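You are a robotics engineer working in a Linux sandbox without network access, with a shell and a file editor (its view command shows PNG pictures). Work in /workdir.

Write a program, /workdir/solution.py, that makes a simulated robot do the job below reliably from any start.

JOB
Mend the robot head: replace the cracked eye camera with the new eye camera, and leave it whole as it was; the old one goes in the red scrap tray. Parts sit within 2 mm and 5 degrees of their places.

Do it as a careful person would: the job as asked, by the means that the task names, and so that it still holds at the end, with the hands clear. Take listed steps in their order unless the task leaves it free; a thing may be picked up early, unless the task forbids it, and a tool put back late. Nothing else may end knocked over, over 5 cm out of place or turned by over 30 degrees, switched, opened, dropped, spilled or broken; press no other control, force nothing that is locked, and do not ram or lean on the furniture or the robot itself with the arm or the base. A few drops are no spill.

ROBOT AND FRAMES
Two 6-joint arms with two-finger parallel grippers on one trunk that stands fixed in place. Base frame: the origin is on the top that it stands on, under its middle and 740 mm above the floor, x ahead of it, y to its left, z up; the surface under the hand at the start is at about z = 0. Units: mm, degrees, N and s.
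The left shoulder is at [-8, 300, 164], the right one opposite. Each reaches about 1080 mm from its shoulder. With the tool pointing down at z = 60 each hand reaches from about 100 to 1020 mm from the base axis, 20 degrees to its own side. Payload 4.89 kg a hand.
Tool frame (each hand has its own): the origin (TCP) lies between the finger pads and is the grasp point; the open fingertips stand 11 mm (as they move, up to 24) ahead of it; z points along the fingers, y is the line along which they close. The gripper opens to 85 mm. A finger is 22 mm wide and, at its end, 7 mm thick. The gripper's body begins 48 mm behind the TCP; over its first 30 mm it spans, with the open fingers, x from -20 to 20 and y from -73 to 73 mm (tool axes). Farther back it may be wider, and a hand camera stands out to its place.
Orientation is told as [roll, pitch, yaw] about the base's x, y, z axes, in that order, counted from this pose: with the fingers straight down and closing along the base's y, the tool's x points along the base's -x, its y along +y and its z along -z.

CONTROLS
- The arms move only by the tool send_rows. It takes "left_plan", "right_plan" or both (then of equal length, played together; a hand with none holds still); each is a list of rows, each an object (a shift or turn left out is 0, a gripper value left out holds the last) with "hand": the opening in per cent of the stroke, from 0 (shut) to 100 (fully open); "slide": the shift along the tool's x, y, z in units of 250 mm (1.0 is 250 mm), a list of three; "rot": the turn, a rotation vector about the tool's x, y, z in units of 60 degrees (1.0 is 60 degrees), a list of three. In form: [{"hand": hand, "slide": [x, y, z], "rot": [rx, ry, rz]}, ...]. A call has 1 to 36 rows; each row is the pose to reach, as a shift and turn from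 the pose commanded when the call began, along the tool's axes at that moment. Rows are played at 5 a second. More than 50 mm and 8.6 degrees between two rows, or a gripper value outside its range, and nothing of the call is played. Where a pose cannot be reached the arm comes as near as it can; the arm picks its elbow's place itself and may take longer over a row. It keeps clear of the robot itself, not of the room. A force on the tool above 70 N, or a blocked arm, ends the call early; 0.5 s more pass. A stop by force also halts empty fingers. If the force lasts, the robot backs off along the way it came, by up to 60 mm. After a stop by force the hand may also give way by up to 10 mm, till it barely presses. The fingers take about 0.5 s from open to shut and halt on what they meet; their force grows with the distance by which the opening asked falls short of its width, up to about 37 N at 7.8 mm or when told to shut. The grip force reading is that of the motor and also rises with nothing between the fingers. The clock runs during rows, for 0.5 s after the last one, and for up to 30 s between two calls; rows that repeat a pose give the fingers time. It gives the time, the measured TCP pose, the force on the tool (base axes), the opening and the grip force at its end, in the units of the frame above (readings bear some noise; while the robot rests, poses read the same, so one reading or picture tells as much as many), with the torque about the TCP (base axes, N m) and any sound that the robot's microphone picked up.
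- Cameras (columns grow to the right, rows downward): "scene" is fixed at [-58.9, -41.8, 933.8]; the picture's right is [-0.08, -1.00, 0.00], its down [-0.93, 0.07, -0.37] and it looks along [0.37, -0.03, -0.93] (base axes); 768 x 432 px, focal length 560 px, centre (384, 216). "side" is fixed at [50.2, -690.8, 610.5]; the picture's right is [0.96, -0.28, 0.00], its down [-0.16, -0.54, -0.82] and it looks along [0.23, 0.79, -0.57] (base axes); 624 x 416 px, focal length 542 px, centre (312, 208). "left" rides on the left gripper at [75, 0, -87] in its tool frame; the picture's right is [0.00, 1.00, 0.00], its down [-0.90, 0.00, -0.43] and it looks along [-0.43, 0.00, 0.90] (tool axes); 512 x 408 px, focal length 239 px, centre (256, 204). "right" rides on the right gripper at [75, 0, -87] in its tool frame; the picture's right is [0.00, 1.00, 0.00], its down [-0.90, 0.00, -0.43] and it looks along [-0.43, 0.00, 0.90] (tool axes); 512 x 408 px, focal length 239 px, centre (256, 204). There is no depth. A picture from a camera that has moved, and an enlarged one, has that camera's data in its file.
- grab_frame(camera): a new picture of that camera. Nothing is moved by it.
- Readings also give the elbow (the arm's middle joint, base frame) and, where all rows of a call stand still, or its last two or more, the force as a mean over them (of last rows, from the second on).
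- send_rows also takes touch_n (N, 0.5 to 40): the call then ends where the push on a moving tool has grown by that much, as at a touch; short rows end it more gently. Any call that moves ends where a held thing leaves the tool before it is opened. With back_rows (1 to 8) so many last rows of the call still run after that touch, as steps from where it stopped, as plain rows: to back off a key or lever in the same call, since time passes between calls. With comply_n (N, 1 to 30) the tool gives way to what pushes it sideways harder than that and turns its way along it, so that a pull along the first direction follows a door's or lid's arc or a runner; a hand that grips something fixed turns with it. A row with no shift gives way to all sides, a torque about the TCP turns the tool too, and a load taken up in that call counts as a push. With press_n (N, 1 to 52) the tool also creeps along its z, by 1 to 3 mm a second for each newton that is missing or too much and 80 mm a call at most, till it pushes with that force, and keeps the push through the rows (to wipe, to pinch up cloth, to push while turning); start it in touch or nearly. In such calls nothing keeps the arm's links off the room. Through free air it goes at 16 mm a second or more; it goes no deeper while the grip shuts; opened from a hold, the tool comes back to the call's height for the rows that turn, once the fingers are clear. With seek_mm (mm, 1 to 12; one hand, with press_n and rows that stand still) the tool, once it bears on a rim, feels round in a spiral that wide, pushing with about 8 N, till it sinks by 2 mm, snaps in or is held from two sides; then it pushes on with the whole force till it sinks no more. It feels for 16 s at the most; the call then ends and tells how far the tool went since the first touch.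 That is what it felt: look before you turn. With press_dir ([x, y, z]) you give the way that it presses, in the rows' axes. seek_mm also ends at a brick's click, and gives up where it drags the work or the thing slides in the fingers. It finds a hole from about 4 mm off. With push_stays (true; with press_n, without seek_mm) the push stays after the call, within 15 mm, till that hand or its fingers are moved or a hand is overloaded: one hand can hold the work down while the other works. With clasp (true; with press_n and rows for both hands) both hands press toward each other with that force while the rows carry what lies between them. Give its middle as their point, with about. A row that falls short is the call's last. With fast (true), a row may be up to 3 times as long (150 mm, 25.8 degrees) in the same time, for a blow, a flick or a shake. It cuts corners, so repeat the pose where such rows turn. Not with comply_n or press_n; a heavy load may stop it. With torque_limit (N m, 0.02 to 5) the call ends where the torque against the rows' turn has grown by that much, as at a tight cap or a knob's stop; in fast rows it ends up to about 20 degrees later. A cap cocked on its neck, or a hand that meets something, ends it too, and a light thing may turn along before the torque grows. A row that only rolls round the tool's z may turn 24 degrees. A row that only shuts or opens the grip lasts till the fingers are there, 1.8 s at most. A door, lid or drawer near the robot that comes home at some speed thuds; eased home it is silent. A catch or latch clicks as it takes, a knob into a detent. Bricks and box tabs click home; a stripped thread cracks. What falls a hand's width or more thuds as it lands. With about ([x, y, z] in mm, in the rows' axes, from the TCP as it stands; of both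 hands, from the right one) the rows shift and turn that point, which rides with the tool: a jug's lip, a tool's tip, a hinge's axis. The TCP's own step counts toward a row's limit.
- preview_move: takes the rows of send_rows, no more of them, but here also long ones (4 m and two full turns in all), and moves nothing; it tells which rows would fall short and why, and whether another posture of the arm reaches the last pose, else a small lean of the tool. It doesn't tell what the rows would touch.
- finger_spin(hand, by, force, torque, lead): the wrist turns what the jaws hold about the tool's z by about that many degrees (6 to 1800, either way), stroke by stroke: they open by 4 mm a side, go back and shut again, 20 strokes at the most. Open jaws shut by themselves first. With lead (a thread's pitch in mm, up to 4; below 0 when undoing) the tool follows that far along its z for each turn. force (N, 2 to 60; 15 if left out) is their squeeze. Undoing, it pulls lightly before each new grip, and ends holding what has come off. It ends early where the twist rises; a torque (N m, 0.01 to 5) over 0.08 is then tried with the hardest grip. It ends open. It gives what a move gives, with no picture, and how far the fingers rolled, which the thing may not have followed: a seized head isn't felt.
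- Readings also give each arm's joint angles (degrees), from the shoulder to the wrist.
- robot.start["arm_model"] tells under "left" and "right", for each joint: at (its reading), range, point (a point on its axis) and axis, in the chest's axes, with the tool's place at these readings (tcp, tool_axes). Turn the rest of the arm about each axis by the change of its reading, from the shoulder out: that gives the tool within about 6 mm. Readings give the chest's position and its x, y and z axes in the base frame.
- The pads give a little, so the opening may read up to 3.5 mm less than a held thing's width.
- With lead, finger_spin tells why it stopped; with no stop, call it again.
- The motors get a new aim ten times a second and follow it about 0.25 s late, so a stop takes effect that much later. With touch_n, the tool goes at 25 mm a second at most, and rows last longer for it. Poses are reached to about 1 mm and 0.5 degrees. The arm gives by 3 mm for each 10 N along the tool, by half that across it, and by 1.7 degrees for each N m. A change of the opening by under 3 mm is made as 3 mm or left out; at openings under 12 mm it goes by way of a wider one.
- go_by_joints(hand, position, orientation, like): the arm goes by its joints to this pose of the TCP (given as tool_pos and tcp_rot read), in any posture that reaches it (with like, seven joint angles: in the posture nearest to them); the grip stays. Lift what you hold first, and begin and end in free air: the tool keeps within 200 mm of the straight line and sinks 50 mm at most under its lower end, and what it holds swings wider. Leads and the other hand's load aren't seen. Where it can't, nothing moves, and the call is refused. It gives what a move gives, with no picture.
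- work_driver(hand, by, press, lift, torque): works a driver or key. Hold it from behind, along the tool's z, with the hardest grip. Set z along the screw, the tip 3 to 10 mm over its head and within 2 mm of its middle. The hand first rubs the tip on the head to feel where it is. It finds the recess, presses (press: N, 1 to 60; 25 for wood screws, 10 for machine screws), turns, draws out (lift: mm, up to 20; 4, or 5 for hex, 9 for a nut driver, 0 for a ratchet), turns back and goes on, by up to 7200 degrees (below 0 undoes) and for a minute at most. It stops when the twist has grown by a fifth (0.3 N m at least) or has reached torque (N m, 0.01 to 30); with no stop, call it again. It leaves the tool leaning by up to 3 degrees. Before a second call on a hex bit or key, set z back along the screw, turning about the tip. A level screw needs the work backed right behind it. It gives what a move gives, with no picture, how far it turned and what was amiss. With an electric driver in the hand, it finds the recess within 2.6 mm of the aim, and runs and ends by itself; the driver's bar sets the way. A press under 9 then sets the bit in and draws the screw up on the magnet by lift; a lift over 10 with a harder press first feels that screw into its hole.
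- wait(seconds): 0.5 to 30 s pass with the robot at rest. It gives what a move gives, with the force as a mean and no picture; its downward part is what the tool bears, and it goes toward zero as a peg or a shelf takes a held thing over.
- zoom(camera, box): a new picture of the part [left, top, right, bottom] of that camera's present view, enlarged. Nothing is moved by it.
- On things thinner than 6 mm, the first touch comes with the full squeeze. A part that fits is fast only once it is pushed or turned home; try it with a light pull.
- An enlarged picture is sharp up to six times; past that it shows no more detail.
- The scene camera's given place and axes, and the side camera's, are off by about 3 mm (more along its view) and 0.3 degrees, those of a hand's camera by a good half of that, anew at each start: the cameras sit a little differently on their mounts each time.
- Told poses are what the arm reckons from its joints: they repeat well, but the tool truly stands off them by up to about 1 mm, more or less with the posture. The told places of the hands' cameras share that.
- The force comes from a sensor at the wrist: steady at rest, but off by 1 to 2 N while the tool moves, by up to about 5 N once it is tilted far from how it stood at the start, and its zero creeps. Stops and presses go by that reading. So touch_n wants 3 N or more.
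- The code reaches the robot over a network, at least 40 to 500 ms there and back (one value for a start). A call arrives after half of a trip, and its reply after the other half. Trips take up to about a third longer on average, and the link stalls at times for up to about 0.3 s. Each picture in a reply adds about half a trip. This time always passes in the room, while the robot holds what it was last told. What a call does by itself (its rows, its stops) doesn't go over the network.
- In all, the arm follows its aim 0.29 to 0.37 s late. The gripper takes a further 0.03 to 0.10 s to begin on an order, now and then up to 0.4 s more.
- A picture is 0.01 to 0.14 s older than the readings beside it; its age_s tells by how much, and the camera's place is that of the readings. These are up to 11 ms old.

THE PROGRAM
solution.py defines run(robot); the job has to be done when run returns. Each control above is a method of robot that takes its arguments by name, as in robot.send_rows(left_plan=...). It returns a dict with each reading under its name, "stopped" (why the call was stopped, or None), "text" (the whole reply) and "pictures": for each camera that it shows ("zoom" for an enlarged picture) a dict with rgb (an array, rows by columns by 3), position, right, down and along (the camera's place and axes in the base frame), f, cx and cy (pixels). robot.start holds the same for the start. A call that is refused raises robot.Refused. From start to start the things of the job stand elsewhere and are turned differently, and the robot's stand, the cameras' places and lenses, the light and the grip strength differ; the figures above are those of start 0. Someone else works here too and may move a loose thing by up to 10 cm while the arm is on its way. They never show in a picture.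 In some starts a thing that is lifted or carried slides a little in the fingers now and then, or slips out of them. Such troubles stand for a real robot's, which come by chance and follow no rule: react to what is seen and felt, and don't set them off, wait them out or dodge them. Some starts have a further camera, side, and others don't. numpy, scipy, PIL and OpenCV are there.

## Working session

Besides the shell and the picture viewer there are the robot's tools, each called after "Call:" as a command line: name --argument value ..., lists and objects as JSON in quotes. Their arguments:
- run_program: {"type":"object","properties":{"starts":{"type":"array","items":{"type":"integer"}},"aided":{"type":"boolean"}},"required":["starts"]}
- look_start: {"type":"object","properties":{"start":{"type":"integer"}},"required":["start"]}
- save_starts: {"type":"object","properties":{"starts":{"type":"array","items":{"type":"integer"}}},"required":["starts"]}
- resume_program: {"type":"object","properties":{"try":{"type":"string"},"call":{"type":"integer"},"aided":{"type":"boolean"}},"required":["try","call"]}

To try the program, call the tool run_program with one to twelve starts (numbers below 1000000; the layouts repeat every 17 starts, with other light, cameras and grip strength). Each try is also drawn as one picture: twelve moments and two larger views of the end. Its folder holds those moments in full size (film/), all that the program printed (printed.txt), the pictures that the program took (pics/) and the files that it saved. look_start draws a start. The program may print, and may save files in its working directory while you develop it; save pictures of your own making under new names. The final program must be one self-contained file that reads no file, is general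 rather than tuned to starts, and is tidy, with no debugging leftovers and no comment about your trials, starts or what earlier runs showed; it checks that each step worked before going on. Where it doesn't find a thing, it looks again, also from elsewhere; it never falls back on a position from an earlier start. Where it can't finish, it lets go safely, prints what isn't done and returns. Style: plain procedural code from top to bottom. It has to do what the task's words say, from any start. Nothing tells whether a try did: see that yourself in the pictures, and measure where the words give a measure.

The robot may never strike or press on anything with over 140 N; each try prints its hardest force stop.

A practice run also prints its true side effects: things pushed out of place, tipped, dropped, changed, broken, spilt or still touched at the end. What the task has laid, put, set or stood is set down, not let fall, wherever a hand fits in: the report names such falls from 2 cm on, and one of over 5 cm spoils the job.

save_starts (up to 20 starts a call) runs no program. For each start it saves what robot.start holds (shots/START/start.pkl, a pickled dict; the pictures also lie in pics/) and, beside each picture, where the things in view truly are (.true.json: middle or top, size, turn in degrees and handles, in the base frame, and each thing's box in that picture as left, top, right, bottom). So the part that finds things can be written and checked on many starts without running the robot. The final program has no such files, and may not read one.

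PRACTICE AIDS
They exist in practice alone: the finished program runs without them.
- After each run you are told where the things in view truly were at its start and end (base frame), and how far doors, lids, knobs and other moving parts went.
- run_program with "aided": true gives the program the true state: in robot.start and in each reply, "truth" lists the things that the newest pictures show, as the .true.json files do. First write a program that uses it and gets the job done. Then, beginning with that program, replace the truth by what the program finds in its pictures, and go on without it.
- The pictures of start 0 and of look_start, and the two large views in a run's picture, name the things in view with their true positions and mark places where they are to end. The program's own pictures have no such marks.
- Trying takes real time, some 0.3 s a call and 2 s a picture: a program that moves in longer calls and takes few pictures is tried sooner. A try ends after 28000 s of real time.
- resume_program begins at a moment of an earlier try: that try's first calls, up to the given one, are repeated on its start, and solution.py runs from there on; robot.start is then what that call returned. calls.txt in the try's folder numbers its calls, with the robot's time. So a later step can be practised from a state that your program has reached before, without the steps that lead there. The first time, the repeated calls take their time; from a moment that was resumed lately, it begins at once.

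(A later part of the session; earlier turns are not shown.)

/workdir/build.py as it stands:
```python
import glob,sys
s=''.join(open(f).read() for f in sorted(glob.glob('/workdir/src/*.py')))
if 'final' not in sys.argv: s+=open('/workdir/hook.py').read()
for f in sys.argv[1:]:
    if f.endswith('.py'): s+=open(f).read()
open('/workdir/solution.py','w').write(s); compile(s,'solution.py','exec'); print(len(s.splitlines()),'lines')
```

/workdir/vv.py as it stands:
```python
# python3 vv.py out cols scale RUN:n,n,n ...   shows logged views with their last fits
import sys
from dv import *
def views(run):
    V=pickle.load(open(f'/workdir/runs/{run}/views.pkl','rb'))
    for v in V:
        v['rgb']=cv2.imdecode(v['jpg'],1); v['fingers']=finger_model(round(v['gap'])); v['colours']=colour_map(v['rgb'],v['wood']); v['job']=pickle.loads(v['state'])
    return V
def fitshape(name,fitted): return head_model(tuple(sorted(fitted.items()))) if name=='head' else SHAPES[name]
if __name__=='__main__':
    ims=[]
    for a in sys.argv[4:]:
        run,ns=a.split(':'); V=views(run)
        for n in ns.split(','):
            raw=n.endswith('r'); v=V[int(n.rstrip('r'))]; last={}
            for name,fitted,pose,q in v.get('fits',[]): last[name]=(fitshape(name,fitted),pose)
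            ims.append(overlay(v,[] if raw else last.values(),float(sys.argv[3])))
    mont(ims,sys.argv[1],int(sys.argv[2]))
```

```bash
cd /workdir && cat mkdrop.sh drop.py drop_cfg.py; cat hook.py | head -90; cat src/d_colours.py
```

```text
#!/bin/bash
# mkdrop.sh "hazard dict" max seed
sed "s/HAZARD_DICT/$1/; s/MAX_DROPS/$2/; s/SEED/$3/" drop.py > drop_cfg.py && python3 build.py drop_cfg.py


# ======== development only: drops parts at random moments to exercise the recovery
_HAZARD = HAZARD_DICT
_MAX = MAX_DROPS
_D = dict(dice=None, n={})
def _play2(poses, gap=None, free=True, _f=play, **o):
    if _D['dice'] is None: _D['dice'] = np.random.default_rng(SEED + int(abs(sum(job.robot.start['right_tool_pos'])) * 10) + int(job.robot.start['pictures']['right']['rgb'].sum()) % 1000)
    if job.held and free and sum(_D['n'].values()) < _MAX and _D['n'].get(job.held, 0) < 2:
        hits = np.flatnonzero(_D['dice'].random(len(poses)) < _HAZARD.get(job.held, 0))
        if len(hits):
            k = int(hits[0]); part = poses[:k + 1] + [poses[min(k + 1, len(poses) - 1)]] * 3
            rows = rows_for(part, job.aim)
            for r in rows[k:]: r['hand'] = (job.width + 8) / 0.85
            job.reading = job.robot.send_rows(right_plan=rows, **o); reset_aim(); _D['n'][job.held] = _D['n'].get(job.held, 0) + 1
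            print('DROP', job.held, _v(read_tool()[:3, 3]))
            return _f([job.aim] * 3, 0, False)
    return _f(poses, gap, free, **o)
play = _play2


# ======== development only: drops parts at random moments to exercise the recovery
_HAZARD = {'left ear': .02, 'right ear': .02, 'cap': .035, 'cracked eye': .035}
_MAX = 3
_D = dict(dice=None, n={})
def _play2(poses, gap=None, free=True, _f=play, **o):
    if _D['dice'] is None: _D['dice'] = np.random.default_rng(1 + int(abs(sum(job.robot.start['right_tool_pos'])) * 10) + int(job.robot.start['pictures']['right']['rgb'].sum()) % 1000)
    if job.held and free and sum(_D['n'].values()) < _MAX and _D['n'].get(job.held, 0) < 2:
        hits = np.flatnonzero(_D['dice'].random(len(poses)) < _HAZARD.get(job.held, 0))
        if len(hits):
            k = int(hits[0]); part = poses[:k + 1] + [poses[min(k + 1, len(poses) - 1)]] * 3
            rows = rows_for(part, job.aim)
            for r in rows[k:]: r['hand'] = (job.width + 8) / 0.85
            job.reading = job.robot.send_rows(right_plan=rows, **o); reset_aim(); _D['n'][job.held] = _D['n'].get(job.held, 0) + 1
            print('DROP', job.held, _v(read_tool()[:3, 3]))
            return _f([job.aim] * 3, 0, False)
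    return _f(poses, gap, free, **o)
play = _play2


# ======== development hook (not part of the final program)
import warnings; warnings.simplefilter('ignore'); import pickle as _pk, time as _tm, traceback as _tb
_LOG = open('log.txt', 'w'); _VIEWS = []; _T0 = _tm.time(); _print = print
def _s(T): return ' '.join(f'{x:.1f}' for x in np.r_[T[:3, 3], Rotation.from_matrix(T[:3, :3]).as_euler('xyz', degrees=True)])
def _v(x): return ' '.join(f'{a:.1f}' for a in x)
def _l(*a):
    _LOG.write(f"[{getattr(job, 'reading', {}).get('t', 0):.0f} c{_N[0]}] " + ' '.join(str(x) for x in a) + '\n'); _LOG.flush()
def print(*a): _l('PRINT', *a); _print(f"t{job.reading['t']:.0f} c{_N[0]}", *a)
_N = [0]
class _Robot:
    def __init__(s, r): s.r = r; s.start = r.start; s.Refused = r.Refused
    def __getattr__(s, k):
        def f(**kw):
            if _N[0] > 1100: raise RuntimeError('too long')
            _N[0] += 1; out = getattr(s.r, k)(**kw)
            if 'truth' in out: job.truth = out['truth']
            if k == 'preview_move' and any('fall short' in q for q in out): _l('   preview:', out['text'][:120].replace('\n', ' | '))
            return out
        return f
def _wrap(name, after=None, before=False):
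    f = globals()[name]
    def g(*a, **k):
        if before: _l('>', name, *[x for x in a if isinstance(x, str)])
        r = f(*a, **k)
        if after: after(r, *a, **k)
        return r
    globals()[name] = g
def _play(poses, gap=None, free=True, _f=play, **o):
    try: return _f(poses, gap, free, **o)
    finally:
        r = job.reading; extra = [x for x in r['text'].splitlines() if not x.startswith(('left_', 'right_', 't:', 'chest', 'right joints'))]; extra = [x[:90] for x in extra]
        _l(f"   play n{len(poses)} {'' if free else 'C'} {o or ''} to {_s(poses[-1] @ DOWN)} err {_v(read_tool()[:3, 3] - poses[-1][:3, 3])} {apart(read_tool(), poses[-1])[1]:.1f}d F {_v(read_force())} T {' '.join(f'{x:.2f}' for x in r['right_torque'])} gap {r['right_finger_gap']}/{gap} {r['right_grip_force']}N", *extra)
play = _play
def _look(v, *a):
    _VIEWS.append(dict({k: x for k, x in v.items() if k not in ('fingers', 'colours', 'rgb')}, jpg=cv2.imencode('.png', v['rgb'])[1], gap=read_gap(), truth=getattr(job, 'truth', None), call=_N[0], wood=job.wood,
                       state=_pk.dumps({k: x for k, x in vars(job).items() if k not in ('robot', 'reading', 'truth')})))
    v['n'] = len(_VIEWS) - 1
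_wrap('look', _look)
def _name(shape): return next((n for n, s in SHAPES.items() if s is shape), 'head')
def _bf(r, shape, poses, views, *a, **k):
    if _IN[0]: return
    _l(f"  fit {_name(shape)} views {[v['n'] for v in views]} q {r[1]:.2f} -> {_s(r[0])} moved {_v(apart(r[0], poses[0]))}")
    for v in views: _VIEWS[v['n']].setdefault('fits', []).append((_name(shape), dict(job.fitted), r[0], r[1]))
_IN = [0]
_wrap('best_fit', _bf)
def _fl(shape, views, point, *a, _f=find_loose):
    _IN[0] = 1
    try: r = _f(shape, views, point, *a)
    finally: _IN[0] = 0
    _l('  loose at', _v(point)); _bf(r, shape, [r[0]], views); _bf(r, shape, [r[0]], views) if 0 else None
    return r
find_loose = _fl
_wrap('fit_with_mount', lambda r, *a: _l('  calib', _s(r[0]), 'offset', _v(untwist(r[1]) * [1, 1, 1, 57, 57, 57]), round(r[2], 2)))
_wrap('plan_grasp', lambda r, p, *a: r and _l('  grasp', p, 'use', r[4], 'width', r[2], 'gap', r[3], 'in part', _s(r[1] @ DOWN), 'lean', round(float(lean_of(r[0] @ r[1])))))
_wrap('measure_grip', lambda r: _l('  grip', _s(inverse(job.grip) @ DOWN)))
_wrap('stray_points', lambda r, *a: _l('  stray', [_v(p) + f' s{s:.2f}' for p, s in r[:5]]))
for _n in ('survey', 'locate', 'examine', 'push_aside', 'pick_up', 'set_down', 'pull_out', 'put_in', 'make_handy', 'recover', 'tell_eyes_apart'): _wrap(_n, before=True)
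_run = run
def run(robot):
    try: _run(_Robot(robot))
    except Exception: _l(_tb.format_exc()); _print(_tb.format_exc()[-200:])
    finally: _pk.dump(_VIEWS, open('views.pkl', 'wb')); _print(f'calls {_N[0]} views {len(_VIEWS)} real {_tm.time() - _T0:.0f}s')

STEPS = [(w, globals()[f.__name__], *p) for w, f, *p in STEPS]
# ---------------------------------------------------------------- finding by colours

# How well a colour of the picture (columns) agrees with a colour of a shape (rows).
AGREEMENT = np.array([
    # wood green red orange gold blue dark light dim unseen
    [1.0, -1.0, -1.0, -1.0, -1.0, -1.0, -1.0, -1.0, -1.0, 0.0],  # wood
    [-1.0, 1.0, -1.0, -1.0, -1.0, 0.0, -0.3, -0.5, -0.3, 0.0],  # green
    [-1.0, -1.0, 1.0, 0.3, -1.0, -1.0, -0.7, -0.2, -0.4, 0.0],  # red
    [-1.0, -1.0, 0.5, 1.5, 0.5, -1.0, -0.7, -0.7, -0.7, 0.0],  # orange
    [-0.8, -1.0, -1.0, 0.5, 2.0, -1.0, 0.1, -0.5, -0.2, 0.0],  # gold
    [-0.7, -0.5, -1.0, -1.0, -1.0, 2.0, -0.3, 0.3, 0.0, 0.0],  # blue
    [-1.0, -1.0, -0.5, -0.5, -0.5, -0.2, 1.0, -0.5, 0.8, 0.0],  # dark
    [-1.0, -1.0, -1.0, -0.5, -1.0, -0.5, -0.7, 1.0, 0.6, 0.0],  # light
    [-1.0, -1.0, -1.0, -0.5, -1.0, -0.5, 0.7, 0.7, 0.7, 0.0],  # dim
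], np.float32)
# The same where a known thing lies behind: the column is 10 times that thing's colour plus the picture's.
# A colour that the known thing accounts for never speaks for the shape.
GAIN = np.where(AGREEMENT[None] > 0.5, -1.0 * (AGREEMENT[:, None] < 0), AGREEMENT[:, None]).reshape(9, -1)
DICE = np.random.default_rng(0)


def colour_map(rgb, wood):
    """Each pixel's colour, judged against the colour of the table."""
    tone = np.log((cv2.GaussianBlur(rgb.astype(np.float32), (0, 0), 0.9) + 8) / (wood + 8))
    red, blue, light = tone[..., 0] - tone[..., 1], tone[..., 2] - tone[..., 1], tone.mean(2)
    grey = (blue > 0.13) | (light < -0.95)
    rules = [(RED, (red > 0.45) & (blue > 0.03)), (ORANGE, (red > 0.28) & (blue < 0.2)),
             (GOLD, (blue < -0.19) & (red > -0.2) | (light > 0.33) & (red < -0.08) & ~grey),
             (BLUE, (red < -0.42) & (blue > 0.3)), (GREEN, red < -0.12 - 0.75 * blue.clip(0)),
             (DARK, grey & (light < -0.55)), (DIM, grey & (light < -0.25)), (LIGHT, grey)]
    return np.select([rule for _, rule in rules], [colour for colour, _ in rules], WOOD).astype(np.uint8)


def painted(view, things, last=None):
    """The colour map that these things alone would give; solids of the colour last are not covered by others."""
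    colours = np.full(view['colours'].shape, WOOD, np.uint8)
    bodies = [(apply(pose, body['corners']), body['colour']) for shape, pose in things for body in shape['solids']]
    for corners, colour in sorted(bodies, key=lambda body: (body[1] == last, body[0][:, 2].max())):
        depth = apply(inverse(view['camera']), corners)[:, 2] - 10
        ahead, behind = corners[depth > 0], corners[depth <= 0]
        share = depth[depth > 0, None] / (depth[depth > 0, None] - depth[depth <= 0])
        cuts = (ahead[:, None] + share[..., None] * (behind - ahead[:, None])).reshape(-1, 3)
        if len(ahead):
            pixels = project(view, np.vstack([ahead, cuts]))[0].clip(-30000, 30000)
            cv2.fillConvexPoly(colours, cv2.convexHull(pixels.astype(np.int32)), colour)
    return colours


def grown(mask, margin):
    return cv2.dilate(mask.astype(np.uint8), np.ones((2 * margin + 1,) * 2, np.uint8)) > 0


def colours_without(view, others, margin=2):
    """The view's colour map with the fingers and the other things left out, and a border round it."""
    cover = grown(painted(view, [(view['fingers'], view['tool']), *others]) != WOOD, margin)
    return np.pad(np.where(cover, UNSEEN, view['colours']), 1, constant_values=UNSEEN)


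def colours_at(colours, pixels):
    """Reads a colour map that has a border."""
    columns, rows = np.moveaxis((pixels + 1).clip(0, np.array(colours.shape[::-1]) - 1).astype(int), -1, 0)
    return colours[rows, columns]


def agreement(shape, poses, views, maps, numbers, table=AGREEMENT):
    """For many poses at once, how well the given skin points agree with the colour maps."""
    skin, normals = shape['skin'][numbers].astype(np.float32), shape['normals'][numbers].astype(np.float32)
    score = 0
    for view, colours in zip(views, maps):
        local = (inverse(view['camera']) @ poses).astype(np.float32)
        points = skin @ local[:, :3, :3].transpose(0, 2, 1) + local[:, None, :3, 3]
        toward = -np.einsum('mji,mj->mi', local[:, :3, :3], unit(local[:, :3, 3]))
        pixels = points[..., :2] * (view['f'] / points[..., 2:].clip(1)) + view['centre'].astype(np.float32)
        match = table[shape['colours'][numbers], colours_at(colours, pixels)]
        score += ((toward @ normals.T).clip(0) * match).mean(1)
    return score


def likeness(shape, pose, views, others=(), shown=0.0):
    """How well the shape's visible skin agrees with the views, colour by colour: 1 at best, -1 at worst.

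    It counts for less where not even the share shown of the shape is in sight.
    """
    points, normals = apply(pose, shape['skin'] + 0.1 * shape['normals']), shape['normals'] @ pose[:3, :3].T
    total, weight = 0.0, 3.0
    for view in views:
        eye = view['camera'][:3, 3]
        seen = colours_at(colours_without(view, ()), project(view, points)[0])
        facing = (unit(eye - points) * normals).sum(1).clip(0) * (seen != UNSEEN)
        for cover, place in [(shape, pose), *others]:
            facing[facing > 0] *= ~hidden(points[facing > 0], eye, cover, place)
        total += facing @ AGREEMENT[shape['colours'], seen].clip(-1, 1)
        weight += facing.sum()
    return total / max(weight, shown * len(views) * len(points) / 4)


def scattered(poses, centre, spread):
    """The poses, each shifted and turned about its point centre by a random step of that spread."""
    steps = DICE.normal(size=(len(poses), 6)) * spread
    moved = poses.copy()
    moved[:, :3, :3] = Rotation.from_rotvec(steps[:, 3:]).as_matrix() @ poses[:, :3, :3]
    moved[:, :3, 3] += steps[:, :3] + (poses[:, :3, :3] - moved[:, :3, :3]) @ centre
    return moved


def climb(shape, poses, score, spread, climbers):
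    """Improves the best of the poses, each on its own, and gives the clearly different ones, best first."""
    scores = np.concatenate([score(part) for part in np.array_split(poses, len(poses) // 3000 + 1)])
    for size in np.geomspace(1, 0.15, 12):
        best = np.argsort(-scores)[:climbers]
        tries = scattered(np.repeat(poses[best], 14, axis=0), shape['middle'], size * spread)
        tries[::14] = poses[best]
        scores = score(tries).reshape(-1, 14)
        poses, scores = tries[14 * np.arange(len(best)) + scores.argmax(1)], scores.max(1)
        climbers = max(int(climbers * 0.88), 12)
    different = []
    for pose in poses[np.argsort(-scores)]:
        if all(np.any(np.array(apart(pose, other)) > (shape['radius'] / 4, 20)) for other in different):
            different.append(pose)
    return different


def best_fit(shape, poses, views, spread, reaches, others, axes=np.eye(3), shown=0.0):
    """Measures each of the poses by edges and gives the best with its quality, which is 1 at best."""
    results = [fit(shape, pose, views, spread, reaches, others, axes) for pose in poses]
    results = [(pose, (support + likeness(shape, pose, views, others, shown)) / 2) for pose, support in results]
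    return max(results, key=lambda result: result[1])


def find_upright(shape, views, low, high, others=()):
    """Finds a large thing that stands on the table with its origin between low and high."""
    maps = [colours_without(view, others) for view in views]
    top = shape['skin'] + 0.1 * shape['normals']
    numbers = np.flatnonzero((shape['normals'][:, 2] > 0.4) & ~hidden(top, (0, 0, 1e4), shape, np.eye(4)))[:130]
    places = np.array([(x, y, 0) for x in np.arange(low[0], high[0], 14) for y in np.arange(low[1], high[1], 14)])
    above = places + (0, 0, np.median(shape['skin'][numbers, 2]))
    seen = np.array([colours_at(colours, project(view, above)[0]) for view, colours in zip(views, maps)])
    places = places[((seen != WOOD) & (seen != UNSEEN)).any(0) & (seen != WOOD).all(0)]
    if not len(places):
        return None, 0.0
    poses = np.tile([turn('z', yaw) for yaw in range(0, 360, 15)], (len(places), 1, 1))
    poses[:, :3, 3] = np.repeat(places, 24, axis=0)
    poses = climb(shape, poses, lambda poses: agreement(shape, poses, views, maps, numbers),
                  np.array([7, 7, 0, 0, 0, 0.12]), 120)
    return best_fit(shape, poses[:5], views, RESTING, (9, 5, 3, 2), others)


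def stable_attitudes(shape):
    """The clearly different ways in which the shape can lie on a level surface."""
    planes, centre = ConvexHull(shape['corners']).equations, shape['skin'].mean(0)
    feet = centre - (planes @ np.r_[centre, 1])[:, None] * planes[:, :3]
    overhang, normals = (feet @ planes[:, :3].T + planes[:, 3]).max(1), []
    for number in np.argsort(overhang):
        if overhang[number] < 0.3 and all(planes[number, :3] @ other < 0.93 for other in normals):
            normals.append(planes[number, :3])
    return [Rotation.align_vectors([-UP], [normal])[0] for normal in normals]


def find_loose(shape, views, point, others, seats):
    """Finds a part that lies or leans near the point in any way, or has fallen into one of the seats."""
    maps = [colours_without(view, ()) + 10 * np.pad(painted(view, others), 1) for view in views]
    numbers, size = np.arange(200), shape['radius'] / 25
    spacing, hull = 2.5 * size, shape['corners'][ConvexHull(shape['corners']).vertices]
    grid = point + spacing * (np.indices((45, 45, 45)).reshape(3, -1).T - 22)
    room = np.min([grid[:, 2], *(distance_to(grid, *other) for other in others)], axis=0).reshape(45, 45, 45)
    feelers = np.vstack([hull[::len(hull) // 30 + 1], shape['skin'][:20]])

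    def air(poses):
        """How far the part hovers over the table and the others in these poses; below zero it reaches into them."""
        cells = (poses[:, :3, :3] @ feelers.T + poses[:, :3, 3:] - point[:, None]) / spacing + 22
        return ndimage.map_coordinates(room, cells.swapaxes(0, 1), order=1, mode='nearest').min(1)

    def score(poses):
        height = air(poses)
        unrest = (-1 - height).clip(0) + (height - 2).clip(0, 4)
        return agreement(shape, poses, views, maps, numbers, GAIN) / len(views) - 0.01 * unrest

    def search(rotations, middle, spread, turning, climbers):
        poses = np.tile(np.eye(4), (len(rotations), 1, 1))
        poses[:, :3, :3] = rotations.as_matrix()
        poses[:, :3, 3] = middle + DICE.normal(size=(len(poses), 3)) * spread - poses[:, :3, :3] @ shape['middle']
        return climb(shape, poses, score, np.r_[[3 * size] * 3, turning], climbers)

    def measured(poses, reaches):
        poses, quality = map(np.array, zip(*(best_fit(shape, [pose], views, LOOSE, reaches, others, shown=0.5)
                                             for pose in poses)))
        quality -= 0.04 * (np.abs(air(poses)) - 2 * size).clip(0, 10)
        best = np.argmax(quality + 1.5 * score(poses))
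        return poses[best], quality[best]

    leaning = search(Rotation.random(9000, random_state=DICE), point, 5 * size, (0.2, 0.2, 0.2), 200)[:7]
    middle, yaws = apply(leaning[0], shape['middle']), Rotation.from_rotvec(np.outer(np.arange(400), UP))
    lying = np.array([pose for attitude in stable_attitudes(shape)
                      for pose in search(yaws * attitude, middle, 3 * size, (0, 0, 0.2), 24)[:2]])
    pose, _ = measured(leaning + list(lying[np.argsort(-score(lying))[:9]]), (4 * size, 3, 2, 1.3, 1))
    turns = [pose @ turn('z' if shape is CAP else 'y', angle) for angle in (0, 90, 180, 270)]
    results = [best_fit(shape, [seat], views, SEATED, (3, 2, 1.3, 1), others) for seat in seats]
    return max(results + [measured(turns, (2 * size, 1.3, 1, 1))], key=lambda result: result[1])
```

```bash
cd /workdir && ./mkdrop.sh "{'left ear': .02, 'right ear': .02, 'cap': .035, 'cracked eye': .035}" 3 1 && python3 -c "import solution" && echo ok
```

```text
1860 lines
ok
```

Call:
run_program --starts '[29,21,22,24,25]' --aided true

```text
start 29: the program ran to its end; ended at 1084 s after 1039 calls; force stops 0; side effects: none; picture: runs/022_start29/film.png
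truly, at the start (base frame, mm): robot head middle [216.0, 10.0, 56.0], turned -159.0 degrees; skull cap middle [225.0, -11.0, 101.0], turned -159.0 degrees; eye camera middle [232.0, 28.0, 89.0], turned -159.0 degrees; eye camera middle [142.0, -232.0, 23.0], turned 170.0 degrees; pointed ear middle [264.0, -20.0, 127.0], turned -159.0 degrees; pointed ear middle [202.0, -44.0, 127.0], turned -159.0 degrees; cracked eye camera middle [193.0, 13.0, 89.0], turned -159.0 degrees; head scrap top [176.0, 208.0, 4.0], turned -70.0 degrees; head leaflet middle [481.0, 108.0, 133.0], turned -86.0 degrees; spare eye board middle [184.0, -213.0, 14.0], turned -82.0 degrees; motor card board middle [490.0, 240.0, 614.0], turned -90.0 degrees; red scrap tray middle [176.0, 208.0, 14.0], turned -70.0 degrees; fuse and relay board middle [490.0, -240.0, 614.0], turned -90.0 degrees; leg controller chassis middle [490.0, 0.0, 645.0], turned 0.0 degrees
truly, at the end (base frame, mm): robot head middle [216.0, 10.0, 56.0], turned -159.0 degrees; skull cap middle [262.0, -105.0, 36.0], turned -171.0 degrees; eye camera middle [232.0, 28.0, 89.0], turned -159.0 degrees; eye camera middle [294.0, -123.0, 15.0], turned 16.0 degrees; pointed ear middle [380.0, -62.0, 6.0], turned 163.0 degrees; pointed ear middle [384.0, -194.0, 27.0], turned -160.0 degrees; cracked eye camera middle [193.0, 13.0, 89.0], turned -159.0 degrees; head scrap top [176.0, 208.0, 4.0], turned -70.0 degrees; head leaflet middle [481.0, 108.0, 133.0], turned -86.0 degrees; spare eye board middle [184.0, -213.0, 14.0], turned -82.0 degrees; motor card board middle [490.0, 240.0, 614.0], turned -90.0 degrees; red scrap tray middle [176.0, 208.0, 14.0], turned -70.0 degrees; fuse and relay board middle [490.0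, -240.0, 614.0], turned -90.0 degrees
t237 c180 DROP cap 319.4 -199.6 189.2
t240 c182 Trouble: the cap slipped out of the fingers.
t379 c326 Trouble: the new eye is not to be seen.
t483 c434 Trouble: the new eye is not to be seen.
t603 c554 Trouble: the new eye is not to be seen.
t734 c686 Trouble: the new eye is not to be seen.
t838 c794 Trouble: the new eye is not to be seen.
t956 c914 Trouble: the new eye is not to be seen.
t1073 c1034 Trouble: the new eye is not to be seen.
t1073 c1034 Not done: take the cap off; find out which eye is cracked; put the cracked eye in the tray; plug the new eye in; put the cap on; put the right ear on; put the left ear on.
calls 1039 views 241 real 1503s

start 21: the program ran to its end; ended at 705 s after 532 calls; force stops 0; side effects: none; picture: runs/022_start21/film.png
truly, at the start (base frame, mm): robot head middle [213.0, -54.0, 56.0], turned -61.0 degrees; skull cap middle [233.0, -43.0, 101.0], turned -61.0 degrees; eye camera middle [193.0, -41.0, 89.0], turned -61.0 degrees; eye camera middle [198.0, -292.0, 23.0], turned 51.0 degrees; pointed ear middle [236.0, -3.0, 127.0], turned -61.0 degrees; pointed ear middle [269.0, -61.0, 127.0], turned -61.0 degrees; cracked eye camera middle [214.0, -78.0, 89.0], turned -61.0 degrees; head scrap top [203.0, 149.0, 4.0], turned -90.0 degrees; head leaflet middle [544.0, -207.0, 133.0], turned -81.0 degrees; green blade fuse middle [478.0, -256.0, 628.0], turned -90.0 degrees; leg controller chassis middle [540.0, -100.0, 645.0], turned 0.0 degrees; red blade fuse middle [478.0, -312.0, 628.0], turned -90.0 degrees; motor card board middle [540.0, 140.0, 614.0], turned -90.0 degrees; orange clamp bar middle [548.0, 140.0, 623.0], turned -90.0 degrees; red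 scrap tray middle [203.0, 149.0, 14.0], turned -90.0 degrees; spare eye board middle [238.0, -290.0, 14.0], turned -87.0 degrees
truly, at the end (base frame, mm): robot head middle [213.0, -54.0, 56.0], turned -61.0 degrees; skull cap middle [233.0, -42.0, 101.0], turned -60.0 degrees; eye camera middle [193.0, -41.0, 89.0], turned -61.0 degrees; eye camera middle [214.0, -78.0, 89.0], turned -61.0 degrees; pointed ear middle [236.0, -3.0, 127.0], turned -60.0 degrees; pointed ear middle [269.0, -61.0, 127.0], turned 120.0 degrees; cracked eye camera middle [193.0, 143.0, 16.0], turned -60.0 degrees; head scrap top [203.0, 149.0, 4.0], turned -90.0 degrees; spare eye board middle [238.0, -290.0, 14.0], turned -87.0 degrees; head leaflet middle [544.0, -207.0, 133.0], turned -81.0 degrees; red scrap tray middle [203.0, 149.0, 14.0], turned -90.0 degrees; purple motor card middle [482.0, 221.0, 635.0], turned -90.0 degrees; motor card board middle [540.0, 140.0, 614.0], turned -90.0 degrees; purple motor card middle [482.0, 165.0, 635.0], turned -90.0 degrees; orange clamp bar middle [548.0, 140.0, 623.0], turned -90.0 degrees; black thumb nut middle [598.0, 170.0, 619.0], turned -90.0 degrees
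t121 c89 DROP left ear 267.8 -61.0 173.7
t124 c91 Trouble: the left ear slipped out of the fingers.
t252 c185 DROP cap 222.0 -48.5 152.7
t256 c187 Trouble: the cap slipped out of the fingers.
t315 c239 DROP cap 222.4 -48.4 190.2
t319 c241 Trouble: the cap slipped out of the fingers.
t529 c400 Trouble: the cap did not go home.
t698 c527 The head is mended and the cracked eye is in the tray.
calls 532 views 113 real 993s

start 22: the program ran to its end; ended at 1328 s after 1101 calls; force stops 0; side effects: none; picture: runs/022_start22/film.png
truly, at the start (base frame, mm): robot head middle [255.0, -108.0, 56.0], turned -159.0 degrees; skull cap middle [264.0, -129.0, 101.0], turned -159.0 degrees; eye camera middle [271.0, -90.0, 89.0], turned -159.0 degrees; eye camera middle [182.0, -321.0, 23.0], turned -155.0 degrees; pointed ear middle [303.0, -138.0, 127.0], turned -159.0 degrees; pointed ear middle [241.0, -162.0, 127.0], turned -159.0 degrees; cracked eye camera middle [232.0, -105.0, 89.0], turned -159.0 degrees; head scrap top [205.0, 129.0, 4.0], turned -100.0 degrees; head leaflet middle [524.0, -111.0, 133.0], turned -83.0 degrees; spare eye board middle [230.0, -311.0, 14.0], turned -79.0 degrees; red scrap tray middle [205.0, 129.0, 14.0], turned -100.0 degrees
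truly, at the end (base frame, mm): robot head middle [256.0, -108.0, 56.0], turned -159.0 degrees; skull cap middle [349.0, -286.0, 29.0], turned -167.0 degrees; eye camera middle [271.0, -90.0, 89.0], turned -159.0 degrees; eye camera middle [352.0, -292.0, 12.0], turned -144.0 degrees; pointed ear middle [325.0, 26.0, 27.0], turned -160.0 degrees; pointed ear middle [316.0, -226.0, 6.0], turned 88.0 degrees; cracked eye camera middle [232.0, -105.0, 89.0], turned -159.0 degrees; head scrap top [205.0, 129.0, 4.0], turned -100.0 degrees; red scrap tray middle [205.0, 129.0, 14.0], turned -100.0 degrees; spare eye board middle [230.0, -311.0, 14.0], turned -79.0 degrees; head leaflet middle [524.0, -111.0, 133.0], turned -83.0 degrees
t210 c170 DROP left ear 319.6 -224.7 172.4
t213 c172 Trouble: the left ear slipped out of the fingers.
t300 c230 DROP left ear 329.8 -229.8 42.7
t303 c232 Trouble: the left ear slipped out of the fingers.
t403 c308 DROP cap 391.7 -376.8 190.0
t406 c310 Trouble: the cap slipped out of the fingers.
t558 c443 Trouble: the new eye is not to be seen.
t717 c576 Trouble: the new eye is not to be seen.
t858 c697 Trouble: the new eye is not to be seen.
t1028 c842 Trouble: the new eye is not to be seen.
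t1183 c975 Trouble: the new eye is not to be seen.
^^^^^^^^^^^^^^^^^^^^^^^^^^^^^^^^^^
  File "solution.py", line 1791, in f
    if _N[0] > 1100: raise RuntimeError('too long')
                     ^^^^^^^^^^^^^^^^^^^^^^^^^^^^^^
RuntimeError: too long

calls 1101 views 243 real 1720s

start 24: the program ran to its end; ended at 803 s after 642 calls; force stops 0; side effects: none; picture: runs/022_start24/film.png
truly, at the start (base frame, mm): robot head middle [239.0, -4.0, 56.0], turned -92.0 degrees; skull cap middle [262.0, -4.0, 101.0], turned -92.0 degrees; eye camera middle [131.0, -263.0, 13.0], turned -161.0 degrees; pointed ear middle [285.0, 28.0, 127.0], turned -92.0 degrees; pointed ear middle [283.0, -38.0, 127.0], turned -92.0 degrees; head scrap top [153.0, 168.0, 4.0], turned -68.0 degrees; head leaflet middle [523.0, -4.0, 133.0], turned -87.0 degrees; spare eye board middle [199.0, -217.0, 14.0], turned -83.0 degrees; motor card board middle [490.0, 240.0, 614.0], turned -90.0 degrees; leg controller chassis middle [490.0, 0.0, 645.0], turned 0.0 degrees; red scrap tray middle [153.0, 168.0, 14.0], turned -68.0 degrees
truly, at the end (base frame, mm): robot head middle [239.0, -4.0, 56.0], turned -92.0 degrees; skull cap middle [262.0, -5.0, 101.0], turned -92.0 degrees; eye camera middle [227.0, -24.0, 89.0], turned -92.0 degrees; pointed ear middle [285.0, 28.0, 127.0], turned -92.0 degrees; pointed ear middle [283.0, -38.0, 127.0], turned -92.0 degrees; cracked eye camera middle [155.0, 167.0, 16.0], turned 60.0 degrees; head scrap top [154.0, 168.0, 4.0], turned -68.0 degrees; spare eye board middle [199.0, -217.0, 14.0], turned -83.0 degrees; motor card board middle [490.0, 240.0, 614.0], turned -90.0 degrees; head leaflet middle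 [523.0, -4.0, 133.0], turned -87.0 degrees; red scrap tray middle [154.0, 168.0, 14.0], turned -68.0 degrees
t154 c127 DROP right ear 305.0 125.4 182.8
t158 c129 Trouble: the right ear slipped out of the fingers.
t292 c248 DROP cap 272.8 -55.8 189.6
t296 c250 Trouble: the cap slipped out of the fingers.
t520 c433 DROP right ear 333.6 33.3 177.9
t523 c435 Trouble: the right ear slipped out of the fingers.
t798 c637 The head is mended and the cracked eye is in the tray.
calls 642 views 120 real 1103s

start 25: the program ran to its end; ended at 844 s after 809 calls; force stops 0; side effects: none; picture: runs/022_start25/film.png
truly, at the start (base frame, mm): robot head middle [235.0, -32.0, 56.0], turned -82.0 degrees; skull cap middle [258.0, -29.0, 101.0], turned -82.0 degrees; eye camera middle [221.0, -12.0, 89.0], turned -82.0 degrees; eye camera middle [313.0, -244.0, 23.0], turned -96.0 degrees; pointed ear middle [275.0, 7.0, 127.0], turned -82.0 degrees; pointed ear middle [284.0, -58.0, 127.0], turned -82.0 degrees; cracked eye camera middle [227.0, -54.0, 89.0], turned -82.0 degrees; head scrap top [295.0, 139.0, 4.0], turned -101.0 degrees; spare eye board middle [295.0, -276.0, 14.0], turned -90.0 degrees; head leaflet middle [582.0, -29.0, 133.0], turned -93.0 degrees; red scrap tray middle [295.0, 139.0, 14.0], turned -101.0 degrees; purple motor card middle [532.0, 215.0, 635.0], turned -90.0 degrees; motor card board middle [590.0, 190.0, 614.0], turned -90.0 degrees; purple motor card middle [532.0, 271.0, 635.0], turned -90.0 degrees
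truly, at the end (base frame, mm): robot head middle [235.0, -32.0, 56.0], turned -82.0 degrees; skull cap middle [335.0, -465.0, 46.0], turned 140.0 degrees; eye camera middle [221.0, -13.0, 89.0], turned -82.0 degrees; eye camera middle [228.0, -54.0, 89.0], turned -82.0 degrees; pointed ear middle [155.0, -164.0, 27.0], turned -80.0 degrees; pointed ear middle [395.0, -35.0, 27.0], turned -20.0 degrees; cracked eye camera middle [286.0, 141.0, 16.0], turned 27.0 degrees; head scrap top [295.0, 139.0, 4.0], turned -100.0 degrees; spare eye board middle [295.0, -276.0, 14.0], turned -90.0 degrees; red scrap tray middle [295.0, 139.0, 14.0], turned -100.0 degrees; purple motor card middle [532.0, 271.0, 635.0], turned -90.0 degrees; motor card board middle [590.0, 190.0, 614.0], turned -90.0 degrees; purple motor card middle [532.0, 215.0, 635.0], turned -90.0 degrees; head leaflet middle [582.0, -29.0, 133.0], turned -93.0 degrees
t219 c168 DROP cap 246.6 -30.8 149.0
t225 c174 DROP cap 267.0 -144.2 189.3
t228 c176 Trouble: the cap slipped out of the fingers.
t353 c276 DROP cracked eye 302.3 140.3 160.0
t356 c278 Trouble: the cracked eye slipped out of the fingers.
t512 c558 Trouble: the cap is not where it was.
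t559 c593 Trouble: the cap is not where it was.
t604 c628 Trouble: the cap is not where it was.
t650 c663 Trouble: the cap is not where it was.
t696 c698 Trouble: the cap is not where it was.
t742 c733 Trouble: the cap is not where it was.
t787 c768 Trouble: the cap is not where it was.
t832 c803 Trouble: the cap is not where it was.
t832 c803 Not done: put the cap on; put the right ear on; put the left ear on.
calls 809 views 126 real 1180s
```

```bash
cd /workdir && for d in runs/01[2-8]_*; do if [ -f $d/log.txt ] && ! grep -q DROP $d/log.txt; then echo $d $(grep -o 'Trouble: the [a-z ]* slipped' $d/log.txt | cut -c14- | tr '\n' ';'); fi; done | awk '{printf "%s | ", $0}'; echo; grep -v '   play' runs/022_start25/log.txt | grep -v preview | sed -n '/DROP cap 267/,/c628/p' | grep -v 'fit \(head\|tray\|board\|leaflet\)' | cut -c1-170
```

```text
runs/012_start3 cap slipped; | runs/012_start7 | runs/013_start0 | runs/013_start1 | runs/013_start14 new eye slipped;new eye slipped;new eye slipped; | runs/013_start16 | runs/013_start7 | runs/013_start9 right ear slipped; | runs/014_start0 | runs/015_start0 | runs/015_start1 | runs/015_start14 new eye slipped; | runs/015_start16 | runs/015_start7 | runs/015_start9 | runs/016_start0 | runs/016_start10 | runs/016_start11 | runs/016_start12 | runs/016_start13 | runs/016_start15 | runs/016_start2 | runs/016_start3 | runs/016_start4 new eye slipped; | runs/016_start5 | runs/016_start6 | runs/016_start8 | runs/017_start0 new eye slipped;new eye slipped; | runs/017_start13 | runs/017_start2 | runs/017_start4 | runs/017_start5 | runs/017_start8 | 
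[225 c174] PRINT DROP cap 267.0 -144.2 189.3
[228 c176] PRINT Trouble: the cap slipped out of the fingers.
[228 c176] > recover
[231 c179] > survey
[238 c191] > locate cap
[238 c191]   stray ['325.0 -165.0 31.3 s0.57', '235.0 -595.0 31.3 s0.32', '375.0 -595.0 31.3 s0.31', '415.0 -155.0 31.3 s0.12']
[238 c191] > examine cap
[249 c203]   loose at 325.0 -165.0 31.3
[249 c203]   fit cap views [38, 39, 40] q 0.78 -> 319.0 -160.8 58.5 179.9 0.1 120.6 moved 0.0 0.0
[249 c203] > locate new eye
[249 c203]   stray ['395.0 -135.0 11.0 s0.45', '355.0 -125.0 11.0 s0.17', '315.0 -105.0 11.0 s0.10', '175.0 -35.0 11.0 s0.10']
[249 c203] > examine new eye
[263 c215]   loose at 395.0 -135.0 11.0
[263 c215]   fit new eye views [41, 42, 43] q 0.91 -> 393.5 -136.8 18.4 32.8 -0.8 57.2 moved 0.0 0.0
[263 c215] > pick_up cap
[263 c216]   grasp cap use 2 width 3 gap 14 in part -50.5 5.9 -0.9 -180.0 -45.0 90.0 lean 45
[274 c220]   fit cap views [44] q 0.73 -> 318.7 -161.1 58.7 179.9 -0.0 120.4 moved 0.5 0.2
[282 c225]   fit cap views [45] q 0.71 -> 318.9 -161.8 84.0 -179.8 -0.0 120.5 moved 0.5 0.3
[282 c225]   fit cap views [45] q 0.71 -> 318.8 -161.8 84.0 -179.9 -0.1 120.5 moved 1.7 20.2
[282 c225]   grip -50.2 5.7 -0.5 -179.9 -44.8 89.9
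[282 c227] > set_down
[302 c233]   fit cap views [47] q 0.67 -> 316.3 -487.3 81.8 90.0 0.5 139.8 moved 0.1 0.2
[302 c233]   fit cap views [47] q 0.67 -> 316.3 -487.3 81.8 90.0 0.5 139.8 moved 2.1 20.0
[302 c233]   grip -50.2 5.7 -0.7 179.9 -44.7 90.2
[312 c238]   fit cap views [48] q 0.75 -> 316.1 -488.1 45.8 90.0 0.2 139.6 moved 0.5 0.4
[312 c238] > examine cap
[323 c251]   loose at 335.0 -465.2 45.6
[323 c251]   fit cap views [49, 50, 51] q 0.79 -> 316.1 -488.4 46.1 90.0 0.1 139.8 moved 0.0 0.0
[323 c251] > tell_eyes_apart
[332 c255] > pull_out cracked eye
[332 c256]   grasp cracked eye use 0 width 24 gap 29.5 in part 0.0 0.0 15.1 0.0 0.0 90.0 lean 0
[336 c262]   fit cracked eye views [56] q 0.86 -> 233.7 -54.1 91.7 1.1 -0.0 -82.3 moved 0.6 0.9
[349 c273] > set_down
[353 c276] PRINT DROP cracked eye 302.3 140.3 160.0
[356 c278] PRINT Trouble: the cracked eye slipped out of the fingers.
[356 c278] > recover
[359 c281] > survey
[366 c293] > locate cracked eye
[366 c293]   stray ['435.0 275.0 10.9 s0.49', '445.0 305.0 10.9 s0.18', '335.0 -445.0 10.9 s0.14', '175.0 -35.0 10.9 s0.09']
[366 c293] > examine cracked eye
[405 c489]   loose at 435.0 275.0 10.9
[405 c489]   fit cracked eye views [60, 61, 62] q 0.89 -> 434.8 276.7 11.7 97.1 89.1 -4.2 moved 0.0 0.0
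[405 c489] > pick_up cracked eye
[405 c491]   grasp cracked eye use 1 width 30 gap 41 in part -16.3 -6.0 6.5 0.0 55.0 180.0 lean 35
[425 c498]   fit cracked eye views [63] q 0.90 -> 435.0 277.6 11.5 141.4 89.2 40.1 moved 1.0 0.6
[433 c503]   fit cracked eye views [64] q 0.85 -> 435.6 278.4 37.3 137.1 88.8 35.8 moved 1.5 0.4
[433 c503]   grip -15.7 -5.8 7.8 -0.0 55.3 179.6
[433 c504] > set_down
[447 c510]   fit cracked eye views [66] q 0.80 -> 292.2 141.4 47.9 62.2 89.6 2.1 moved 0.1 0.1
[447 c510]   grip -15.7 -5.8 7.8 -0.1 55.3 179.5
[456 c515]   fit cracked eye views [67] q 0.83 -> 293.3 140.4 15.6 -162.4 89.5 137.6 moved 1.9 0.7
[456 c515] > make_handy new eye
[456 c516]   grasp new eye use 0 width 24 gap 35 in part 0.0 4.5 17.0 -0.0 15.0 90.0 lean 18
[456 c516] > pick_up new eye
[456 c517]   grasp new eye use 0 width 24 gap 35 in part 0.0 4.5 17.0 -0.0 15.0 90.0 lean 18
[464 c522]   fit new eye views [68] q 0.89 -> 394.1 -136.4 18.4 32.5 -0.2 56.5 moved 0.7 0.9
[472 c527]   fit new eye views [69] q 0.86 -> 393.3 -136.2 42.4 33.3 -0.4 56.7 moved 0.8 1.0
[472 c527]   grip -0.1 4.5 17.6 0.0 16.0 89.9
[472 c527] > put_in new eye
[480 c533]   fit new eye views [71] q 0.94 -> 244.3 -53.2 145.6 0.0 0.3 -82.1 moved 0.1 0.1
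[480 c533]   grip -0.1 4.5 17.5 0.0 16.0 89.9
[482 c536]   fit new eye views [73] q 0.94 -> 233.6 -54.3 123.4 -0.2 -0.2 -82.1 moved 0.1 0.1
[482 c536]   grip -0.0 4.5 17.6 -0.0 16.1 89.8
[500 c551]   fit new eye views [75] q 0.95 -> 233.6 -54.1 93.8 -0.4 0.0 -82.1 moved 1.4 0.4
[500 c551] > make_handy cap
[500 c552]   grasp cap use 1 width 40 gap 51 in part 0.0 -2.1 65.5 -0.0 45.0 90.0 lean 45
[500 c552] > pick_up cap
[500 c553]   grasp cap use 1 width 40 gap 51 in part 0.0 -2.1 65.5 -0.0 45.0 90.0 lean 45
[512 c558]   fit cap views [76] q 0.50 -> 315.3 -488.3 46.2 90.2 0.1 139.9 moved 0.8 0.2
[512 c558] PRINT Trouble: the cap is not where it was.
[512 c558] > recover
[518 c561] > survey
[529 c574] > locate cap
[529 c574]   stray ['325.0 -475.0 31.3 s0.43', '405.0 -595.0 31.3 s0.33', '235.0 -595.0 31.3 s0.32', '415.0 -505.0 31.3 s0.11']
[529 c574] > examine cap
[544 c587]   loose at 325.0 -475.0 31.3
[544 c587]   fit cap views [80, 81, 82] q 0.73 -> 316.0 -488.3 45.9 89.9 0.1 139.9 moved 0.0 0.0
[544 c587] > make_handy cap
[544 c588]   grasp cap use 1 width 40 gap 51 in part 0.0 -2.1 65.5 -0.0 45.0 90.0 lean 45
[544 c588] > pick_up cap
[544 c589]   grasp cap use 1 width 40 gap 51 in part 0.0 -2.1 65.5 -0.0 45.0 90.0 lean 45
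[559 c593]   fit cap views [83] q 0.46 -> 315.4 -488.2 45.9 90.1 0.0 139.9 moved 0.6 0.2
[559 c593] PRINT Trouble: the cap is not where it was.
[559 c593] > recover
[564 c596] > survey
[576 c609] > locate cap
[576 c609]   stray ['325.0 -475.0 31.3 s0.43', '405.0 -595.0 31.3 s0.32', '235.0 -595.0 31.3 s0.32', '415.0 -505.0 31.3 s0.10']
[576 c609] > examine cap
[591 c622]   loose at 325.0 -475.0 31.3
[591 c622]   fit cap views [87, 88, 89] q 0.74 -> 316.0 -488.3 45.7 89.9 -0.1 139.9 moved 0.0 0.0
[591 c622] > make_handy cap
[591 c623]   grasp cap use 1 width 40 gap 51 in part 0.0 -2.1 65.5 -0.0 45.0 90.0 lean 45
[591 c623] > pick_up cap
[591 c624]   grasp cap use 1 width 40 gap 51 in part 0.0 -2.1 65.5 -0.0 45.0 90.0 lean 45
[604 c628]   fit cap views [90] q 0.41 -> 315.4 -488.4 45.9 90.1 0.0 139.9 moved 0.6 0.2
```

```bash
cd /workdir && cat t8.py; python3 t8.py 022_start25:45,47,48,76
```

```text
from vv import *
PAL=np.array([[190,160,110],[0,200,0],[220,0,0],[255,140,0],[255,230,0],[0,80,255],[0,0,0],[255,255,255],[110,110,110],[255,0,255]],np.uint8)
if __name__=='__main__':
  ims=[]
  for a in sys.argv[1:]:
    run,ns=a.split(':'); V=views(run)
    for n in ns.split(','):
        v=V[int(n)]; last={}
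        for name,fitted,pose,q in v.get('fits',[]): last[name]=(fitshape(name,fitted),pose)
        last.pop('tray',None)
        ims+= [cv2.resize(overlay(v,last.values(),1),None,fx=.6,fy=.6), cv2.resize(PAL[v['colours']],None,fx=.6,fy=.6)]
  mont(ims,'m1.png',6)
```

View /workdir/m1.png

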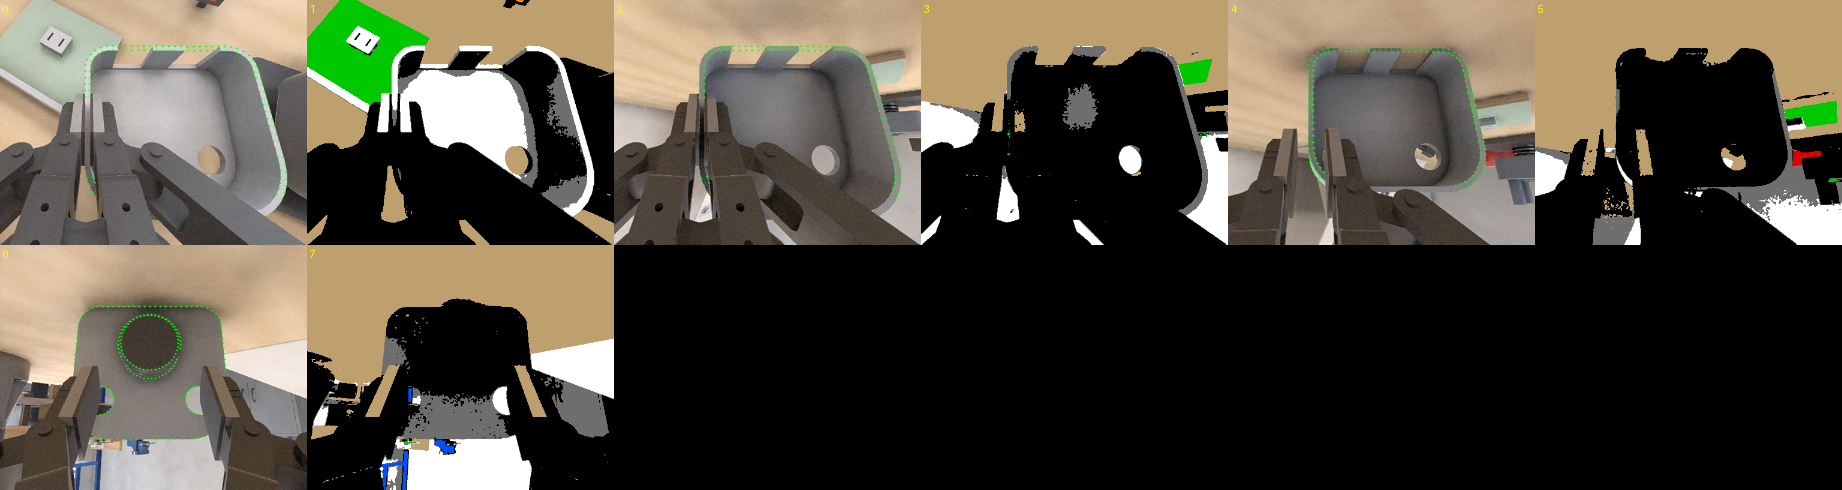

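```bash
cd /workdir && grep -v preview runs/022_start21/log.txt | sed -n '/c3[6-9][0-9]\] > put_in cap/,/did not go home/p' | cut -c1-210 | tail -32; grep -v preview runs/022_start21/log.txt | grep -v '   play' | sed -n '/did not go home/,$p' | grep -v 'fit \(tray\|board\|leaflet\)' | cut -c1-150 | head -24
```

```text
[500 c383] > put_in cap
[504 c385]    play n5   to 324.7 -470.3 189.2 0.2 0.1 29.8 err -0.4 0.4 -0.1 0.3d F -0.6 0.0 -1.7 T 0.03 -0.07 0.00 gap 40.0/None 29.6N
[508 c386]    play n16   to 253.3 -31.6 189.2 0.3 0.5 29.0 err -1.2 0.2 -0.3 0.2d F -1.1 -0.1 -1.3 T 0.02 -0.15 0.02 gap 40.0/None 29.8N
[508 c387]   fit head views [81] q 0.87 -> 232.5 -42.4 -0.3 0.0 0.0 -61.0 moved 0.5 0.1
[508 c388]   fit cap views [82] q 0.81 -> 259.8 -26.4 124.0 -3.8 0.3 -59.6 moved 3.2 3.9
[508 c388]   grip 0.3 -13.4 64.0 0.3 -3.4 88.6
[510 c389]    play n2   to 220.9 -49.2 189.1 0.3 -3.4 27.6 err 0.3 -0.5 0.1 0.2d F -0.1 0.3 -1.4 T -0.01 0.00 0.00 gap 40.0/None 29.0N
[511 c390]    play n2  {'touch_n': 7} to 220.9 -49.2 179.4 0.3 -3.4 27.6 err 0.5 -0.2 -0.1 0.2d F -0.4 0.2 -1.3 T -0.01 -0.04 0.01 gap 40.0/None 29.7N
[515 c391]    play n17 C {'touch_n': 5} to 221.0 -49.2 146.1 0.3 -3.4 27.6 err 0.5 0.3 0.0 0.2d F -0.5 0.3 -1.3 T -0.04 -0.05 0.02 gap 40.0/None 29.2N
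[517 c392]    play n8 C {'touch_n': 5} to 220.9 -49.2 132.4 0.3 -3.4 27.6 err 0.8 0.1 9.0 0.4d F -0.3 0.0 -1.0 T 0.01 -0.04 0.03 gap 40.0/None 29.4N stopped in row 5 (right hand): the force on the tool changed 
[518 c393]    play n1 C  to 221.7 -49.1 140.1 0.1 -3.6 27.3 err 0.0 0.0 0.9 0.2d F -0.5 -0.2 1.3 T 0.02 -0.08 -0.04 gap 40.0/None 29.1N
[519 c394]    play n1 C  to 221.7 -49.1 138.8 0.1 -3.6 27.3 err -0.2 -0.4 1.8 0.2d F -1.3 -0.5 3.2 T 0.01 -0.17 -0.22 gap 40.0/None 29.5N
[520 c395]    play n1 C  to 221.7 -49.1 137.5 0.1 -3.6 27.3 err -0.2 -0.3 2.7 0.2d F -2.6 -1.6 6.4 T 0.01 -0.17 -0.24 gap 40.0/None 29.5N
[522 c396]    play n1 C  to 221.4 -49.3 136.2 0.1 -3.6 27.3 err -0.4 -0.3 3.3 0.2d F -2.3 -1.3 6.5 T -0.05 -0.13 -0.24 gap 40.0/None 29.2N
[522 c397]    play n1 C  to 221.2 -49.5 134.9 0.1 -3.6 27.3 err -0.2 -0.6 2.8 0.1d F 1.3 -1.2 6.3 T 0.06 -0.01 -0.17 gap 40.0/None 29.4N
[524 c398]    play n1 C  to 221.4 -49.7 133.6 0.1 -3.6 27.3 err -0.4 -0.4 4.0 0.2d F -0.9 -0.4 8.3 T -0.03 0.00 -0.19 gap 40.0/None 29.5N
[525 c399]    play n1 C  to 221.4 -49.7 132.3 0.1 -3.6 27.3 err -0.3 -0.4 5.3 0.3d F -1.9 -1.6 13.5 T -0.08 0.08 -0.22 gap 40.0/None 29.3N
[529 c400]    play n16 C  to 221.4 -49.7 190.4 0.1 -3.6 27.3 err -0.2 -0.4 0.4 0.5d F -0.2 0.7 -1.7 T -0.08 -0.01 -0.02 gap 40.0/None 29.8N
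[529 c400] PRINT Trouble: the cap did not go home.
[529 c400] PRINT Trouble: the cap did not go home.
[529 c400] > recover
[532 c403] > survey
[543 c416]   fit head views [83, 84, 85] q 0.76 -> 232.2 -42.4 -0.1 0.1 -0.1 -60.8 moved 0.3 0.2
[543 c416] > locate left ear
[543 c416]   stray ['355.0 75.0 12.3 s0.29', '335.0 45.0 12.3 s0.14']
[560 c432]   stray ['345.0 55.0 12.3 s0.31']
[560 c432] > examine left ear
[574 c444]   loose at 345.0 55.0 12.3
[574 c444]   fit left ear views [90, 91, 92] q 0.88 -> 343.5 54.8 10.5 0.2 -0.3 59.3 moved 0.0 0.0
[574 c444] > put_in cap
[583 c448]   fit head views [93] q 0.90 -> 232.4 -42.3 -0.4 -0.1 0.1 -60.8 moved 0.5 0.1
[583 c449]   fit cap views [94] q 0.80 -> 263.3 -23.9 126.3 1.8 -0.2 -56.9 moved 1.8 4.5
[583 c449]   fit cap views [94] q 0.80 -> 263.3 -23.9 126.3 1.8 -0.2 -56.9 moved 20.6 18.7
[583 c449]   grip 0.3 -12.9 64.4 0.3 -1.6 84.5
[601 c459]   fit head views [95] q 0.86 -> 232.3 -42.4 -0.0 -0.1 0.1 -60.6 moved 0.2 0.2
[601 c460]   fit cap views [96] q 0.91 -> 232.4 -42.5 71.6 -0.1 0.1 -60.6 moved 0.1 0.1
[601 c460] > make_handy right ear
[601 c461]   grasp right ear use 0 width 30 gap 41 in part 0.0 0.0 25.1 0.0 0.0 90.0 lean 0
[601 c461] > pick_up right ear
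[601 c462]   grasp right ear use 0 width 30 gap 41 in part 0.0 0.0 25.1 0.0 0.0 90.0 lean 0
[610 c466]   fit left ear views [97] q 0.94 -> 264.2 -165.0 12.3 0.2 0.5 0.2 moved 0.3 1.3
[619 c471]   fit left ear views [98] q 0.94 -> 263.4 -164.7 36.6 0.5 2.1 -0.2 moved 0.9 1.6
[619 c471]   grip -0.5 -0.6 25.6 -1.6 0.2 90.4
```

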